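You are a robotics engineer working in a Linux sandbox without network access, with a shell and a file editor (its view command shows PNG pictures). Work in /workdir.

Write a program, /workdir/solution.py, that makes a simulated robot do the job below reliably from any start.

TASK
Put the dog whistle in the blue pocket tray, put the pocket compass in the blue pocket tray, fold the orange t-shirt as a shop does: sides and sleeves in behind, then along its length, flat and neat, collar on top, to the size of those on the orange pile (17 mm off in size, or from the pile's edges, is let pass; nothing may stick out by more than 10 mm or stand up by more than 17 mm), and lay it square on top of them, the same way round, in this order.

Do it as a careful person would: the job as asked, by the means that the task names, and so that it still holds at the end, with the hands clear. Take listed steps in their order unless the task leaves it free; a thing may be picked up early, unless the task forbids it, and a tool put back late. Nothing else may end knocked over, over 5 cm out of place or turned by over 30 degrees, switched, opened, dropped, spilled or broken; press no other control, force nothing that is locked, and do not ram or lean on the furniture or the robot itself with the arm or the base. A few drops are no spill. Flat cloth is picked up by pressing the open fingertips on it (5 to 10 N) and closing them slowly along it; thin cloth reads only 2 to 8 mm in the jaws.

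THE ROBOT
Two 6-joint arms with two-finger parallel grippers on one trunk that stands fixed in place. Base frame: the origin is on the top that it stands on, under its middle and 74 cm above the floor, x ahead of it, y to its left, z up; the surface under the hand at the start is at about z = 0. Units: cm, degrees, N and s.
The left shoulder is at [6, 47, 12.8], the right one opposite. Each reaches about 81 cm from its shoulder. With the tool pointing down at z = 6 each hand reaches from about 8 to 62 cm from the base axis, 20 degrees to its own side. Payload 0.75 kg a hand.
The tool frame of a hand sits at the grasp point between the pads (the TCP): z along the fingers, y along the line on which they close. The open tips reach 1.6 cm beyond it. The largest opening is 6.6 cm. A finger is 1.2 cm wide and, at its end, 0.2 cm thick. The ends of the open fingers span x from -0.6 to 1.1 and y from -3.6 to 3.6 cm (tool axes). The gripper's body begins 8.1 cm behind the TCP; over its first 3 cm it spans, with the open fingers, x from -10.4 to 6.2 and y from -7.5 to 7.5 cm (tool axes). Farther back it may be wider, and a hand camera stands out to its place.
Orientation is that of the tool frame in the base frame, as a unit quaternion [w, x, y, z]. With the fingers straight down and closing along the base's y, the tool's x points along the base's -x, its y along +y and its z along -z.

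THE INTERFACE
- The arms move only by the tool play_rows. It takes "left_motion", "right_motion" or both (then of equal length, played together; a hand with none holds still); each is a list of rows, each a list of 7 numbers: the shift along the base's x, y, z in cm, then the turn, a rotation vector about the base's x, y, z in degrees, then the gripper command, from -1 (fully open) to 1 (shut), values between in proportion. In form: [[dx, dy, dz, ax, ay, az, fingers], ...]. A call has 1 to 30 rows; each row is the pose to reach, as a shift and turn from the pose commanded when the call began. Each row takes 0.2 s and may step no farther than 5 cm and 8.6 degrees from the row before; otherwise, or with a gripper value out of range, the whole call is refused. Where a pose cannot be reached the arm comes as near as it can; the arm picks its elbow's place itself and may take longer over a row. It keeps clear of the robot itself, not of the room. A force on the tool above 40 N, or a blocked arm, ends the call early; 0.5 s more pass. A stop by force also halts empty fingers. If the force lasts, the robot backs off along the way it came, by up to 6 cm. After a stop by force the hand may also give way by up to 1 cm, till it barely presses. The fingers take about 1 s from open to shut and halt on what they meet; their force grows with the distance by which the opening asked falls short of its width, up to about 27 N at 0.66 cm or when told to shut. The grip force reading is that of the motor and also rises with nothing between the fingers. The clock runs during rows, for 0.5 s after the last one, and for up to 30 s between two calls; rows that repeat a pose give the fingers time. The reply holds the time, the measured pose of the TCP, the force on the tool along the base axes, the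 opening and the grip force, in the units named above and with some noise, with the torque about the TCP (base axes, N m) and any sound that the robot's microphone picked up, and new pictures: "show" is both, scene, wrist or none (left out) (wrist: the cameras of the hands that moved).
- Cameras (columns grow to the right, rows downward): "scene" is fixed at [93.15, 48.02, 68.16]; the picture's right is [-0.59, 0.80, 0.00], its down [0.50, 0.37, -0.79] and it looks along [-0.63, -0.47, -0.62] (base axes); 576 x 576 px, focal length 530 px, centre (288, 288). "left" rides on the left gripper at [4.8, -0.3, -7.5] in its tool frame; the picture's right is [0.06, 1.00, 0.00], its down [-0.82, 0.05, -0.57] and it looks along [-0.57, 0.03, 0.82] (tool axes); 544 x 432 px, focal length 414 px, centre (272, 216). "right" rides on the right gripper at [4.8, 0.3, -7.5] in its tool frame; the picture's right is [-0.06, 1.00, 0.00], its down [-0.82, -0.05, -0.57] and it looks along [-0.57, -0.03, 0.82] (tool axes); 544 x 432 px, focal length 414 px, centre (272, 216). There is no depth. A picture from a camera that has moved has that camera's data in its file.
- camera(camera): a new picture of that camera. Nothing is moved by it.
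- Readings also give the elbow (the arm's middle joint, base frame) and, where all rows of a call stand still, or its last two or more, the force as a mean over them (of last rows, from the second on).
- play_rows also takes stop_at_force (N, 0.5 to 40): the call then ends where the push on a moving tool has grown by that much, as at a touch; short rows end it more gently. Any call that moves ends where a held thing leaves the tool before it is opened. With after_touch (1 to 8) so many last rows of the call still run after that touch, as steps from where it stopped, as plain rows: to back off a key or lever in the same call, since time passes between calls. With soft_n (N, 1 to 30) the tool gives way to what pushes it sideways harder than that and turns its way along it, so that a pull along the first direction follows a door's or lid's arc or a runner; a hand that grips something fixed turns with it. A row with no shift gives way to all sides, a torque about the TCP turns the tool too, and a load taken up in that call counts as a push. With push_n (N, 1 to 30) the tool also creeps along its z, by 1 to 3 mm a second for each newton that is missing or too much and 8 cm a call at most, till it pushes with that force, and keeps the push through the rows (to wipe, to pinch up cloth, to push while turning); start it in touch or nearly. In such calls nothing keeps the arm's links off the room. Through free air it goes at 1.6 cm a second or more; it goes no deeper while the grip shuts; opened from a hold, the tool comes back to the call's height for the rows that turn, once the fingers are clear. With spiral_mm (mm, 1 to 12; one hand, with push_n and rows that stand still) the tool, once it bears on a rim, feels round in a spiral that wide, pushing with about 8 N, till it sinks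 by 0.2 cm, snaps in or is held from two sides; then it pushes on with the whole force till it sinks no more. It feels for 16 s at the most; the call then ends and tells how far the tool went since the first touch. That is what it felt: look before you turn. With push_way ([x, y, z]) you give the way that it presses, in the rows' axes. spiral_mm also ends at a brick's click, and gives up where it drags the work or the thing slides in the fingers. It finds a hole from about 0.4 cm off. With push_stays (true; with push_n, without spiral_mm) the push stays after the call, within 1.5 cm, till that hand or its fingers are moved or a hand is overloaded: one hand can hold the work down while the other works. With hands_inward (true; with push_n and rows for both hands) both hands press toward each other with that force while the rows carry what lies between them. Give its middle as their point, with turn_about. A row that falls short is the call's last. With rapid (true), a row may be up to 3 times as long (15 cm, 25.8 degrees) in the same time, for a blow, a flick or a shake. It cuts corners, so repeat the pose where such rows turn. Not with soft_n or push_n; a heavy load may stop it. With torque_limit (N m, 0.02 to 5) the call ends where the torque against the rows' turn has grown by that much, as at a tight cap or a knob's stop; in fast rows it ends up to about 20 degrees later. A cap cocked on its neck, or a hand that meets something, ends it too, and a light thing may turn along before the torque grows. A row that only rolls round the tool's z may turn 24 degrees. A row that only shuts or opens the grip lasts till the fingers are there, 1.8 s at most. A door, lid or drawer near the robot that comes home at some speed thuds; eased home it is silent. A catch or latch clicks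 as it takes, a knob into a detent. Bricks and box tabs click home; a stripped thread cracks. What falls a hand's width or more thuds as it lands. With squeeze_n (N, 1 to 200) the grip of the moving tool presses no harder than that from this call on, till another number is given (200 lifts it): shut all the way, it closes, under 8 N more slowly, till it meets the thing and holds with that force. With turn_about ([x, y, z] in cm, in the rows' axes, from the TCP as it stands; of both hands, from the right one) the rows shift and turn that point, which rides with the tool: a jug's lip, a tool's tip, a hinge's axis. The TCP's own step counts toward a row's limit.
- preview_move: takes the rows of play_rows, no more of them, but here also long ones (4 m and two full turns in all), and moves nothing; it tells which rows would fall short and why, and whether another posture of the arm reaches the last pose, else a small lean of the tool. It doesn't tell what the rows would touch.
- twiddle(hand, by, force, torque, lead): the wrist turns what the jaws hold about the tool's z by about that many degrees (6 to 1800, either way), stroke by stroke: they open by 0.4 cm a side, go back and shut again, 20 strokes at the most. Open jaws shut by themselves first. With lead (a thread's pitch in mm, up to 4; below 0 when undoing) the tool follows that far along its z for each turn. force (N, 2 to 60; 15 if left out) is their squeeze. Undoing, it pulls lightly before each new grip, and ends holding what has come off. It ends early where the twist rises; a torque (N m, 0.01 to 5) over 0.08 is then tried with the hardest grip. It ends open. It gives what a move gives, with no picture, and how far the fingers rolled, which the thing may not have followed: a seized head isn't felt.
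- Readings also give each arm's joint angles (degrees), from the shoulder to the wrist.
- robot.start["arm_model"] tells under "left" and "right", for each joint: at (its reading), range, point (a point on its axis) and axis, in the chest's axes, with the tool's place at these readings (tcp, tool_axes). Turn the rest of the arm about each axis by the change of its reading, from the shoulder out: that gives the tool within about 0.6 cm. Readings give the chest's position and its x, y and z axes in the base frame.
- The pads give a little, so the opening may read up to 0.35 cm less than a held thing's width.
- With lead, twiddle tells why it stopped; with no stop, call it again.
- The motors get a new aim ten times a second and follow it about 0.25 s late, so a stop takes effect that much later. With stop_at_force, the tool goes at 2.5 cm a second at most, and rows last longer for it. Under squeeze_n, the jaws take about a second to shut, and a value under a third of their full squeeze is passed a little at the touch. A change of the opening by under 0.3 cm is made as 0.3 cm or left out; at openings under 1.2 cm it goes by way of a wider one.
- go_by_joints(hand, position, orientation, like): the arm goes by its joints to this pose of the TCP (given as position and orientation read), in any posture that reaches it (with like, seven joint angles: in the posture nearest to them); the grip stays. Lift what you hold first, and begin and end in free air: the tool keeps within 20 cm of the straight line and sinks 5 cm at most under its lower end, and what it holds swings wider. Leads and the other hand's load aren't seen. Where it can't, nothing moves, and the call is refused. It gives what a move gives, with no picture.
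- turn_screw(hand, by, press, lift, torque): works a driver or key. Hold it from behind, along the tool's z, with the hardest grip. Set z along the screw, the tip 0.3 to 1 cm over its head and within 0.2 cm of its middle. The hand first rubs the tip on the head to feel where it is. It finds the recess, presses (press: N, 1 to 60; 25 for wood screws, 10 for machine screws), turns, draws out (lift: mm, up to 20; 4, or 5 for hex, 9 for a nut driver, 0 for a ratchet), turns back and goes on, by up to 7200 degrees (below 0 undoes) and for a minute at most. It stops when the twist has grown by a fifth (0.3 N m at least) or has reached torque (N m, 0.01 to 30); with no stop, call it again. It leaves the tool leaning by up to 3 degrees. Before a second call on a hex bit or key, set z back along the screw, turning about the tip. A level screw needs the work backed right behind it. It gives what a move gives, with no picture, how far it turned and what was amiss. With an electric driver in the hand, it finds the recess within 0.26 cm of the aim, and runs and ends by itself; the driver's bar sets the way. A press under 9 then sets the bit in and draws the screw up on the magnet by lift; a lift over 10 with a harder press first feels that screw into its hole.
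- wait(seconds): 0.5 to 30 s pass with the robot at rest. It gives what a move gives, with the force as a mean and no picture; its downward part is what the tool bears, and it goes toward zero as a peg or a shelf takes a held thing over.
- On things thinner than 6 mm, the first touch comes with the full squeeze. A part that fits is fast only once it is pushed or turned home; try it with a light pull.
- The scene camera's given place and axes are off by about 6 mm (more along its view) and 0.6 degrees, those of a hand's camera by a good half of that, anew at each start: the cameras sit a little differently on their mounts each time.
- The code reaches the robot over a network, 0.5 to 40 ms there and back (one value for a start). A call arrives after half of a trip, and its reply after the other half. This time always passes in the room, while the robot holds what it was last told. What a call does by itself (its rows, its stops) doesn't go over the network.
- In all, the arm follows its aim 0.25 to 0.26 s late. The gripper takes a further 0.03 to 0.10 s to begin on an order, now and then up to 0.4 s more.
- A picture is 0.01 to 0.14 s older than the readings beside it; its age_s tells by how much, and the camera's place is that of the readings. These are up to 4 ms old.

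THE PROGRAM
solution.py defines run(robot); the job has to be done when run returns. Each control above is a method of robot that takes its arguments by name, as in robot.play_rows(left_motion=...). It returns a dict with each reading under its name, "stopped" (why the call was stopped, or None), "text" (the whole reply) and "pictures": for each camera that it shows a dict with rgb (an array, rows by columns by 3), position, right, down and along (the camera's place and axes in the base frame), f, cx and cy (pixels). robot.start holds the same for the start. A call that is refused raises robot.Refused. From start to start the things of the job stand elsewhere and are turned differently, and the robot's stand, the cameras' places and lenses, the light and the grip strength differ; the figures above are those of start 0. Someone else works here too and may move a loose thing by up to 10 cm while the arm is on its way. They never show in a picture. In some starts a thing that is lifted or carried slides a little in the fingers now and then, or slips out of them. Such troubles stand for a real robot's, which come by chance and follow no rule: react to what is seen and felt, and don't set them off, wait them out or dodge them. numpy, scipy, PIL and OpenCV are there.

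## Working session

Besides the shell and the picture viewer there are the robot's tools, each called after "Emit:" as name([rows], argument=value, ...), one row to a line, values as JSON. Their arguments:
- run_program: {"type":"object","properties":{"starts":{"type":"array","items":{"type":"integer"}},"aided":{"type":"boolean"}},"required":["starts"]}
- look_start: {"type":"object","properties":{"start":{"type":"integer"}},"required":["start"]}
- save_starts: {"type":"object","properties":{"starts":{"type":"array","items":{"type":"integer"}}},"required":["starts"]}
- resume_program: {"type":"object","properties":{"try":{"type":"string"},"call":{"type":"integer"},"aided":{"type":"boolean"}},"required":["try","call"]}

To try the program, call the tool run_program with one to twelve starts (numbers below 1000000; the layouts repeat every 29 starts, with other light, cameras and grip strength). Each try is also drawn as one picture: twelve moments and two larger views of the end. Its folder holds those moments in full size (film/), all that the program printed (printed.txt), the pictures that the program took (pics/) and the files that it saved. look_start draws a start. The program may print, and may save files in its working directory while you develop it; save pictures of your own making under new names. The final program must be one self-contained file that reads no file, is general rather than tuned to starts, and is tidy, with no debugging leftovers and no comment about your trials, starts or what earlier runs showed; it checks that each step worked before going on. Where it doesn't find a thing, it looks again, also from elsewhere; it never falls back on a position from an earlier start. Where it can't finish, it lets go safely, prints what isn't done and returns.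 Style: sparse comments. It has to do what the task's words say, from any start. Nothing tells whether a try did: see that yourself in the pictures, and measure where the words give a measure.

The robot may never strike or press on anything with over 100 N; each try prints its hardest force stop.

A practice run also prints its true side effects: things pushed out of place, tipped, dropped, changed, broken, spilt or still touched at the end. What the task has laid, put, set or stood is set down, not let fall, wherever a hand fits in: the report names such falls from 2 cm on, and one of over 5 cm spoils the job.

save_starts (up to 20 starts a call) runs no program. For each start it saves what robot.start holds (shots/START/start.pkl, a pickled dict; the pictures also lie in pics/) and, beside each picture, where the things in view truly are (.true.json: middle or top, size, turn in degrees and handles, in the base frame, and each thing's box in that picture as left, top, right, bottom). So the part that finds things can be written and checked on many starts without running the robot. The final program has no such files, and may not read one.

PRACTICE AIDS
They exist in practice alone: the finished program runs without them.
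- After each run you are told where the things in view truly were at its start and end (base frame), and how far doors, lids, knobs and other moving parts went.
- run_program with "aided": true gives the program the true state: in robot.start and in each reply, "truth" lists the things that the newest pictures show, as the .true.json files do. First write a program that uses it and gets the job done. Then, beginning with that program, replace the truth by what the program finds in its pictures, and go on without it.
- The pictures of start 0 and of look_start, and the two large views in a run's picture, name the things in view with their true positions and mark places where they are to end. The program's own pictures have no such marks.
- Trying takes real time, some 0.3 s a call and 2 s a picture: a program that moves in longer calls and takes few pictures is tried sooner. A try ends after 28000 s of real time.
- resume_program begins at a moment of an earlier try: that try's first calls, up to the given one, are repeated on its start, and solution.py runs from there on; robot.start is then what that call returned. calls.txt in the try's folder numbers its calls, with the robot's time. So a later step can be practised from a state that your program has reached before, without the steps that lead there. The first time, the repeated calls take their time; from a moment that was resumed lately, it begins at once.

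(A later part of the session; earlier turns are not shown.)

```bash
cd /workdir; wc -l dev/*.py; ls runs | tail -15
```

```text
  133 dev/arms.py
  163 dev/cal.py
  197 dev/cloth.py
  221 dev/core.py
  139 dev/dev.py
   28 dev/e23.py
   17 dev/e25.py
   14 dev/e26.py
   50 dev/exp.py
  229 dev/flat.py
  199 dev/fold.py
   85 dev/job.py
  154 dev/pile.py
   46 dev/resume.py
   91 dev/see.py
  143 dev/shirt.py
  217 dev/things.py
 2126 total
024_start7
025_start7
026_start2
027_start29
027_start30
027_start31
027_start32
027_start34
027_start37
027_start38
027_start39
027_start40
027_start41
027_start49
027_start56
```

```bash
cd /workdir; cat dev/fold.py
```

```text
WIDTH = 16.8
LENGTH = 44.3
SHORT = 0.5
HALF_FOLDED = resampled(np.vstack([HALF, [(-WIDTH / 2, 43), (-WIDTH / 2, 2), (-5.4, 0), (-3, 1)]]))[:2]


def page_turn(start, end, rise=0.7, count=8):
    """A track over a fold line that rises at once, but not so high as to lift what stays on the table."""
    a = np.linspace(0, np.pi, count + 1)[1:]
    heights = rise * norm((end - start)[:2]) / 2 * np.sin(a) + 2.4 * np.sin(a) ** 0.5 * (1 - 0.7 * a / np.pi)
    return [start + 2 * UP, *(start + np.outer((1 - np.cos(a)) / 2, end - start) + np.outer(heights, UP))]


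def mirrored(v, normal):
    return v - 2 * (v @ normal) * normal


def rotated(v, by):
    return norm(v) * along(heading(v) + by)


def turn_over(arms, grips, way, tracks, turn=0.0, lead=0, tilt=35, gap=1.8, stroke=2.0):
    """Pinches the cloth and takes it along the tracks, so that it is flipped along `way` and turned by `turn`."""
    ends = {h: track[-1] for h, track in tracks.items()}
    poses = pinch_poses(arms, grips, turn, way, ends)
    if not poses:
        raise OutOfReach("the cloth is out of reach")
    turns = {h: turn - 2 * grips[h].askew(q, way) for h, q in poses.items()}
    inwards = {h: rotated(mirrored(grips[h].closing(q), way), turn) for h, q in poses.items()}
    final = release_poses(arms, ends, {h: q.yaw + turns[h] for h, q in poses.items()}, inwards, tilt)
    if not final:
        raise OutOfReach("the cloth's new place is out of reach")
    pinch(arms, grips, poses)
    legs = guided(arms, tracks, turns, {h: q.lean for h, q in final.items()}, lead)
    for stage in filter(None, (legs[:lead], legs[lead:])):
        arms.move(*stage, pace=3.2)
        arms.settle(poses, 0.4, (1, 1, 0))
        check_hold(arms, poses)
    let_go(arms, {h: -inward for h, inward in inwards.items()}, stroke, gap)


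def sleeve_grip(sheet, lie, side):
    """A grip where the outline crosses a line that runs along the sleeve, a little inside its upper edge."""
    way = unit(CUFF - HALF[3])
    line = lie.place((HALF[3] + 2.5 * left_of(way) + np.outer(np.arange(0, 17, CELL), way)) * (side, 1))
    on_cloth = np.flatnonzero(ndimage.map_coordinates(sheet.cells, ((line - CORNER) / CELL).T, order=0))
    if not len(on_cloth) or on_cloth[-1] * CELL < 3:
        points = sheet.outline(1)[0]
        across, down = side * lie.local(points)[:, 0], lie.local(points)[:, 1]
        return Grip(points[(across - 0.5 * np.abs(down - CUFF[1])).argmax()], -side * lie.axes()[0])
    return Grip(line[on_cloth[-1]], unit(line[0] - line[-1]))


def side_grips(sheet, lie, side):
    """Pairs of grips for the sleeve and the hem on one side: at the hem's corner, then farther up."""
    across, down = lie.axes() * [[side], [1]]
    hem = hem_of(sheet, lie, side)
    if hem is None:
        raise Mishap("the side does not lie flat")
    own = HANDS[int(across[1] < 0)]
    lower = [Grip(hem[0], -unit(across + down)), *(Grip(hem[0] - up * down, -across, 2.3) for up in (3.5, 5.5))]
    return [{own: sleeve_grip(sheet, lie, side), other(own): grip} for grip in lower]


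def first_in_reach(step, choices):
    for choice in choices:
        try:
            return step(choice)
        except OutOfReach:
            continue
    raise Mishap("the cloth is out of reach")


def side_track(lie, held, line):
    u, v = held
    return page_turn(at(lie.place(held), 0.3), at(lie.place((2 * line - u, v)), 1.0))


def fold_right(arms, site, sheet, lie):
    """Draws the shirt to the bench by its right side, and folds that side over the back."""
    goal = site.bench()
    pull = lie.place((0, 38))[1] - goal.top[1] > 1.5

    def track(grip, line):
        held = lie.local(grip.held())
        if not pull:
            return side_track(lie, held, line)
        start, end = grip.held(), goal.place(held + (1.3, 0))
        over = [at(p, max(p[2], 4.5 - i)) for i, p in enumerate(side_track(goal, held, line)[2:])]
        return [at(start, 2.5), at(0.7 * start + 0.3 * end, 5), at(end, 5.5), *over]

    def fold(grips):
        tracks = {h: track(grip, -WIDTH / 2 - 0.5) for h, grip in grips.items()}
        turn_over(arms, grips, lie.axes()[0], tracks, wrap(180 - lie.turn) * pull, 3 * pull, stroke=1.2)

    first_in_reach(fold, side_grips(sheet, lie, -1))


def right_edge(sheet, lie):
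    """How far the cloth reaches to the right of the shirt's middle, at the chest and at the hem."""
    u, v = lie.local(GRID[sheet.cells]).T
    return [np.percentile(np.append(u[np.abs(v - down) < 3], 0), 0.3) for down in (12, 38)]


def as_half(sheet, site):
    """The shirt's place, if its right side is well folded."""
    lie = best_lie(sheet, HALF_FOLDED)
    hem = hem_of(sheet, lie, 1)
    if not hem or abs(wrap(lie.turn - 180)) > 15 or matched(lie, sheet, HALF_FOLDED) < 0.6:
        return None
    lie = centred(sheet, lie, lie.place((0, HEM[1])))
    widest = lie.local(GRID[sheet.cells])[:, 0].min()
    return lie if widest > -WIDTH / 2 - 2.5 and max(right_edge(sheet, lie)) < -WIDTH / 2 + 1.8 else None


def fold_left(arms, site, sheet, lie):
    """Folds the left side over the back, as far from the right edge as the shirt is to be wide."""
    lines = dict(zip(HANDS, np.maximum(np.add(right_edge(sheet, lie), WIDTH + 0.3), (7.6, 0))))

    def fold(grips):
        tracks = {h: side_track(lie, lie.local(grip.held()), lines[h]) for h, grip in grips.items()}
        turn_over(arms, grips, -lie.axes()[0], tracks, stroke=1.2)

    first_in_reach(fold, side_grips(sheet, lie, 1))


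def reach_of(sheet, box, aside=None, ahead=None):
    """The least and greatest extent of the cloth along the box at `aside`, or across it at `ahead`."""
    local = box.local(GRID[sheet.cells])
    k, place = (1, aside) if ahead is None else (0, ahead)
    run = local[np.abs(local[:, k] - place) < 1, 1 - k]
    return np.percentile(run, (0.5, 99.5)) if len(run) else vec(0, 0)


def as_oblong(sheet, length, widths):
    """The box along the middle of the cloth's collar end and pointing away from it, if the cloth fills it and is of this size."""
    box = box_round(GRID[sheet.cells])
    box = Box(box.centre, box.axis if abs(box.axis[0]) > 0.7 else left_of(box.axis), box.size).toward(vec(-1, 0))
    far = box.local(GRID[sheet.cells])[:, 0].min()
    hanging = box.point(far, 0)[0] > sheet.front - 2.5
    stations = far + np.linspace(3 if hanging else 4, 11 if hanging else 19, 8)
    slope, offset = np.polyfit(stations, [reach_of(sheet, box, ahead=a).mean() for a in stations], 1)
    box = Box(box.point(0, offset), rotated(box.axis, angle(slope, 1)), box.size)
    local = box.local(GRID[sheet.cells])
    near, width = reach_of(sheet, box, 0)[1], max(np.ptp(reach_of(sheet, box, ahead=a)) for a in np.arange(far + 1, -far))
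    seen = near - local[:, 0].min()
    whole = max(seen, length) if hanging else seen
    good = sheet.area > 0.84 * seen * width and whole < seen + 12 and abs(whole - length) < 2.6 and widths[0] < width < widths[1]
    return Box(box.point(near - whole / 2, 0), box.axis, vec(whole, width)) if good else None


def as_strip(sheet, site):
    return as_oblong(sheet, LENGTH, (15.8, 19.2))


def as_packet(sheet, site):
    return as_oblong(sheet, (LENGTH + SHORT) / 2 - 1, (16.4, 19.8))


def end_grips(sheet, box, inset, depth=3.0, **how):
    """Grips near both corners of the end that the box points to."""
    grips = {}
    for h, edge, side in zip(HANDS, reach_of(sheet, box, ahead=box.size[0] / 2 - 5), (1, -1)):
        aside = edge + inset * side
        grips[h] = Grip(box.point(reach_of(sheet, box, aside)[1], aside), -box.axis, depth, 10, **how)
    return grips


def fold_length(arms, site, sheet, strip):
    """Folds the hem up to the shoulders."""
    grips = end_grips(sheet, strip, 2.4)
    held = {h: strip.local(g.held()) for h, g in grips.items()}
    half = (held["right"][1] - held["left"][1]) / 2
    tracks = {h: page_turn(at(grips[h].held(), 0.3), at(strip.point(SHORT - held[h][0], side * half), 2.0)) for h, side in zip(HANDS, (-1, 1))}
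    turn_over(arms, grips, -strip.axis, tracks)


def fold_shirt(arms, site, sheet):
    """Folds the shirt on the table, and begins anew where a fold has come out badly."""
    folds, shapes = (fold_right, fold_left, fold_length), (as_spread, as_half, as_strip, as_packet)
    views = (64, 0.4, 22), (56, 1.0, 22), (46, 1.5, 12)
    while True:
        sheet, shape = flatten(arms, site, sheet)
        stage = tries = 0
        while shape and tries < 3:
            try:
                folds[stage](arms, site, sheet, shape)
            except Mishap:
                give_up_hold(arms)
            distance, z, down = views[stage]
            sheet = look_over(arms, site, site.bench().place((0, down)), distance, z)
            if shape := shapes[stage + 1](sheet, site):
                stage, tries = stage + 1, 0
                if stage == len(folds):
                    return sheet, shape
            else:
                shape, tries = shapes[stage](sheet, site), tries + 1
```

```bash
cd /workdir; cat dev/pile.py dev/job.py
```

```text
FOLDED_HALF = np.array([(0, -10), (3, -10.3), (5.3, -11.3), (8.9, -9.2), (8.6, 9.3), (7.3, 10.6)])
FOLDED = resampled(np.vstack([FOLDED_HALF, FOLDED_HALF[:0:-1] * (-1, 1)]))[:2]
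LET_PASS = 1.7
NOWHERE = Box(vec(-99, 0), vec(1, 0), vec(0, 0))


def fitted_pile(shots, guess, z=3.4):
    sheet = Sheet(shots, NOWHERE, 99, z)
    if not len(sheet.points):
        return None
    lie = max((Lie(guess.centre + shift, heading(guess.axis)).refined(sheet, FOLDED) for shift in product((-3, 0, 3), repeat=2)),
              key=lambda lie: matched(lie, sheet, FOLDED))
    return Box(lie.top, along(lie.turn), PILE) if matched(lie, sheet, FOLDED) > 0.6 else None


def pile_in(shots, near):
    """The pile nearest to a place, pointing from the collars past the print to the fold."""
    cells = min(pieces(orange_cells(shots, 3.4), 4000), key=lambda c: norm(middle(c) - near), default=None)
    if cells is None:
        return None
    box = box_round(GRID[cells])
    ink = (shots[-1].cam.plan(shots[-1].printed(), PILE_TOP) > 0.5) & (box.outside(GRID) < -3)
    if cells.sum() * CELL ** 2 < 0.8 * box.size.prod() or ink.sum() * CELL ** 2 < 6:
        return None
    return fitted_pile(shots, box.toward(middle(ink) - box.centre))


def find_pile(arms, shots):
    found = pieces(orange_cells([s for s in shots if s.cam.p[2] > 35], 3.4), 1500)
    found.sort(key=lambda cells: -cells.sum() / box_round(GRID[cells]).size.prod())
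    for spot in (*map(middle, found[:2]), vec(28, -30), vec(28, -48), vec(12, -28), vec(44, -30)):
        if pile := pile_in([survey(arms, "right", spot, 50)], spot):
            return pile
    raise Unfinished("the pile of folded shirts is not to be seen")


def see_pile(arms, guess):
    """The pile's place, from a look straight down on it."""
    shots = []
    for distance in (44, 54, 64):
        shots.append(survey(arms, "right", guess.centre, distance))
        if pile := fitted_pile(shots, guess) or pile_in(shots[-1:], guess.centre):
            return pile
    return find_pile(arms, shots)


def between(a, b, t):
    return Box(a.centre + t * (b.centre - a.centre), rotated(a.axis, t * wrap(heading(b.axis) - heading(a.axis))), a.size)


def clearance(box, others):
    posts = [box.outside(p) - r for p, r in ((vec(0, 0), 5), (SHOULDER["right"][:2], 10))]
    return min(*posts, *(min(o.outside(box.ring()).min(), box.outside(o.ring()).min()) for o in others))


def route(start, goal, others):
    """Places for the pile to pass on its way, so that it keeps clear of the other things."""
    def stops(changes):
        direct = [between(start, goal, t) for t in (0.25, 0.6)]
        return [start, *(Box(b.centre + c[:2], rotated(b.axis, 3 * c[2]), b.size) for b, c in zip(direct, changes.reshape(2, 3))), goal]

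    def cost(changes):
        boxes = stops(changes)
        passed = [between(a, b, t) for a, b in zip(boxes, boxes[1:]) for t in (0.2, 0.4, 0.6, 0.8, 1)]
        return 0.02 * changes @ changes + sum(max(0, 2 - clearance(box, others)) ** 2 for box in passed)

    return stops(optimize.minimize(cost, np.zeros(6), method="Powell", options={"xtol": 0.1, "ftol": 0.02}).x)


def slide_pile(arms, pile, goal, others, top=PILE_TOP, press=11):
    """Presses the open fingertips on the pile and steers it over the table."""
    stops = route(pile, goal, others)
    yaws = heading(pile.axis) + np.unwrap([heading(b.axis) - heading(pile.axis) for b in stops], period=360)

    def poses_for(roll, lean):
        return [posed(at(box.centre, top), yaw + roll, lean * along(yaw + roll), OPEN) for box, yaw in zip(stops, yaws)]

    def cost(choice):
        return abs(choice[0]) / 30 + abs(choice[1]) + 5 * max(0, *(strain("right", q) for q in poses_for(*choice)))

    legs = [{"right": q} for q in poses_for(*min(product((0, 90, -90), range(-24, 49, 4)), key=cost))]
    come_down(arms, legs[0])
    arms.move({"right": legs[0]["right"].up(0.1)}, {**legs[0], "rows": 4}, *({**leg, "pace": 1.8} for leg in legs[1:]), legs[-1],
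              push_n=press, push_way=[0, 0, -1])
    arms.go(raised(arms, ["right"], 18))


def bring_pile(arms, pile, goal, others):
    """Slides the pile till it stands at the goal; gives its place."""
    for _ in range(3):
        if norm(pile.centre - goal.centre) < 1.5 and abs(wrap(heading(pile.axis) - heading(goal.axis))) < 6:
            break
        slide_pile(arms, pile, goal, others)
        pile = see_pile(arms, goal)
    return pile


def lay_on_pile(arms, sheet, packet, pile, thickness):
    """Lifts the packet by its fold and draws it onto the pile with its other face up."""
    grips = end_grips(sheet, packet, 2.2, 3.6, press=8, thickness=thickness)
    held = {h: packet.local(g.held()) for h, g in grips.items()}
    ahead, aside = np.mean(list(held.values()), 0)
    span, hang = abs(held["left"][1] - held["right"][1]) + 1.0, packet.size[0] / 2 + ahead + 0.5
    start = at(packet.point(ahead, aside), 0.3)
    rise = [start + at(-0.9 * (1 - np.cos(a)) * hang * packet.axis, np.sin(a) * hang) for a in np.radians((20, 45, 75))]
    lay = sweep(at(pile.point(7.8, 0), PILE_TOP + 1.6), pile.axis, hang + 1.5, hang + 2, TAUT)
    turn = wrap(heading(pile.axis) - heading(-packet.axis))
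    middles = [*rise, at(0.5 * (rise[-1] + lay[0]), lay[0][2] + 1), *lay]
    acrosses = [rotated(left_of(-packet.axis), turn * min(1, i / 4)) for i in range(len(middles))]
    turn_over(arms, grips, -packet.axis, abreast(middles, acrosses, span), turn, 5, 45, 3.0, 2.5)


def top_view(arms, pile):
    """The cloth on and round the pile, and whether the print shows on top."""
    arms.go(raised(arms, HANDS, 18), parked("left"), strict=False)
    shot = survey(arms, "right", pile.point(4, 0), 56)
    cells = [c for c in pieces(orange_cells([shot], PILE_TOP + 1), 200) if pile.outside(GRID[c]).min() < 8]
    ink = (shot.cam.plan(shot.printed(), PILE_TOP + 2) > 0.5) & (pile.outside(GRID) < -3)
    return GRID[sum(cells, np.zeros(GRID.shape[:2], bool))], ink.sum() * CELL ** 2 > 6


def misfit(arms, pile):
    """By how much the cloth is larger than the pile or reaches beyond it; without limit if the print doesn't show."""
    points, printed = top_view(arms, pile)
    return max(pile.outside(points).max(), *(np.ptp(pile.local(points), axis=0) - PILE)) if printed and len(points) else np.inf


def pat_down(arms, pile):
    """Presses the open fingertips on the shirt along its sides and its fold."""
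    legs, yaws = [], [arms.aim["right"].yaw + wrap(heading(pile.axis) + turn - arms.aim["right"].yaw, 180) for turn in (90, 0)]
    for spot in ((-2, 6.5), (5.5, 6.5), (1, 1.5), (5.5, -6.5), (-2, -6.5)):
        poses = [posed(at(pile.point(*spot), PILE_TOP + 1), yaw, lean * along(yaw), OPEN) for yaw in yaws for lean in sorted(range(-30, 49, 6), key=abs)]
        if pose := next((q for q in poses if max(strain("right", q), strain("right", q.up(5))) <= 0), None):
            legs += [{"right": q, "rows": rows} for q, rows in ((pose.up(4.5), 2), (pose.up(4.5), 1), (pose, 2), (pose, 2), (pose.up(4.5), 1), (pose.up(4.5), 1))]
    if legs:
        arms.go(raised(arms, ["right"], 18), {"right": above("right", legs[0]["right"], 5)}, {"right": legs[0]["right"], "pace": 3})
        arms.settle(["right"], 0.4)
        arms.move(*legs[1:], strict=False)


def take_off(arms, site):
    """Moves the shirt from on or beside the pile to the left of the table."""
    for _ in range(3):
        sheet = Sheet([survey(arms, "left", site.pile.point(8, 6), 64)], site.pile, site.front)
        grips = loose_ends(arms, sheet) if sheet.area > 50 else []
        try:
            take(arms, {"left": (*grips, Grip(site.pile.point(9, 3), -site.pile.axis, 4.0, z=PILE_TOP))[0]})
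            arms.move(raised(arms, ["left"], 48))
            check_hold(arms, ["left"])
            return give_up_hold(arms, (32, 36))
        except Mishap:
            give_up_hold(arms, (32, 36))


def turned_toward(box, way, most):
    return replace(box, axis=rotated(box.axis, np.clip(wrap(heading(way) - heading(box.axis)), -most, most)))


def fit_on_pile(arms, site, sheet, packet):
    """Lays the packet on the pile that stands before it; gives the misfit."""
    for thickness in (0.42, 0.42, 0.05, 0.05):
        try:
            lay_on_pile(arms, sheet, packet, site.pile, thickness)
            return misfit(arms, site.pile)
        except Mishap:
            give_up_hold(arms, (32, 30))
        sheet = look_over(arms, site, packet.centre, 46, 1.5)
        if not (packet := as_packet(sheet, site)):
            break
    return np.inf


def take_home(arms, site, pile):
    """Slides the pile back with the shirt on it. It is hardly turned, as that would twist the shirt."""
    for _ in range(3):
        goal = turned_toward(replace(pile, centre=site.pile.centre), site.pile.axis, 8)
        goal = min((replace(goal, centre=goal.centre + shift) for shift in product((0, -1, 1, -2, 2), repeat=2)),
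                   key=lambda box: 0.3 * norm(box.centre - goal.centre) + max(0, 1.5 - clearance(box, [site.tray])))
        slide_pile(arms, pile, replace(goal, centre=goal.centre + unit(goal.centre - pile.centre)), [site.tray], PILE_TOP + 1.4, 6)
        points = top_view(arms, goal)[0]
        pile = replace(goal, centre=points.mean(0)) if len(points) else see_pile(arms, goal)
        if norm(pile.centre - site.pile.centre) < 3.3:
            return pile
    raise Unfinished("the pile could not be put back in its place")


def stack_shirt(arms, site, sheet, packet):
    """Brings the pile up to the packet, lays that on top and slides the pile back. Gives the misfit, or None to begin anew."""
    arms.go(parked("left"))
    site = replace(site, pile=see_pile(arms, site.pile))
    goal = Box(packet.point(packet.size[0] / 2 + 14, 0), -packet.axis, PILE)
    goal = replace(goal, axis=turned_toward(site.pile, goal.axis, 19).axis)
    near = replace(site, pile=bring_pile(arms, site.pile, goal, [site.tray, packet]))
    del arms.obstacles["pile"]
    off = fit_on_pile(arms, near, sheet, packet)
    if off < (LET_PASS if arms.clock() < PATIENCE - 400 else 4):
        pat_down(arms, take_home(arms, site, near.pile))
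        return off
    take_off(arms, near)
    bring_pile(arms, see_pile(arms, near.pile), site.pile, [site.tray])
    arms.obstacles["pile"] = site.pile, PILE_TOP
    return None


def do_job(arms, todo):
    shots = first_look(arms)
    table, pile = Table(shots), find_pile(arms, shots)
    guesses = {kind: agreed(shots, kind, table) for kind in ("tray", "whistle", "compass")}
    guesses = {kind: None if cells is None else middle(cells) for kind, cells in guesses.items()}
    tray = see_tray(arms, guesses["tray"], table)[1]
    for kind, end in (("whistle", -1), ("compass", 1)):
        tray = stow(arms, kind, end, guesses[kind], tray, table, pile)
        todo.pop(0)
    site = Site(pile, tray, table.edge)
    arms.obstacles = {"pile": (pile, PILE_TOP), "tray": (tray, TRAY_TOP)}
    heap = Sheet([shot for shot in shots if shot.cam.p[2] > 35], pile, site.front)
    centre = middle(heap.cells) if heap.area > 50 else vec(32, 25)
    while (off := stack_shirt(arms, site, *fold_shirt(arms, site, look_over(arms, site, centre, 46)))) is None:
        centre = vec(32, 32)
    if off >= LET_PASS:
        raise Unfinished(f"the t-shirt lies on the pile, but {10 * off:.0f} mm off its edges")
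    todo.pop(0)


def run(robot):
    arms = Arms(robot)
    todo = ["putting the whistle in the tray", "putting the compass in the tray", "folding the t-shirt and laying it square on the pile"]
    try:
        do_job(arms, todo)
    except (Unfinished, Mishap) as trouble:
        print(f"Stopped: {trouble}.")
    try:
        give_up_hold(arms)
    except Mishap as trouble:
        print(f"The hands could not be parked: {trouble}.")
    if todo:
        print(f"Not done: {'; '.join(todo)}.")
```

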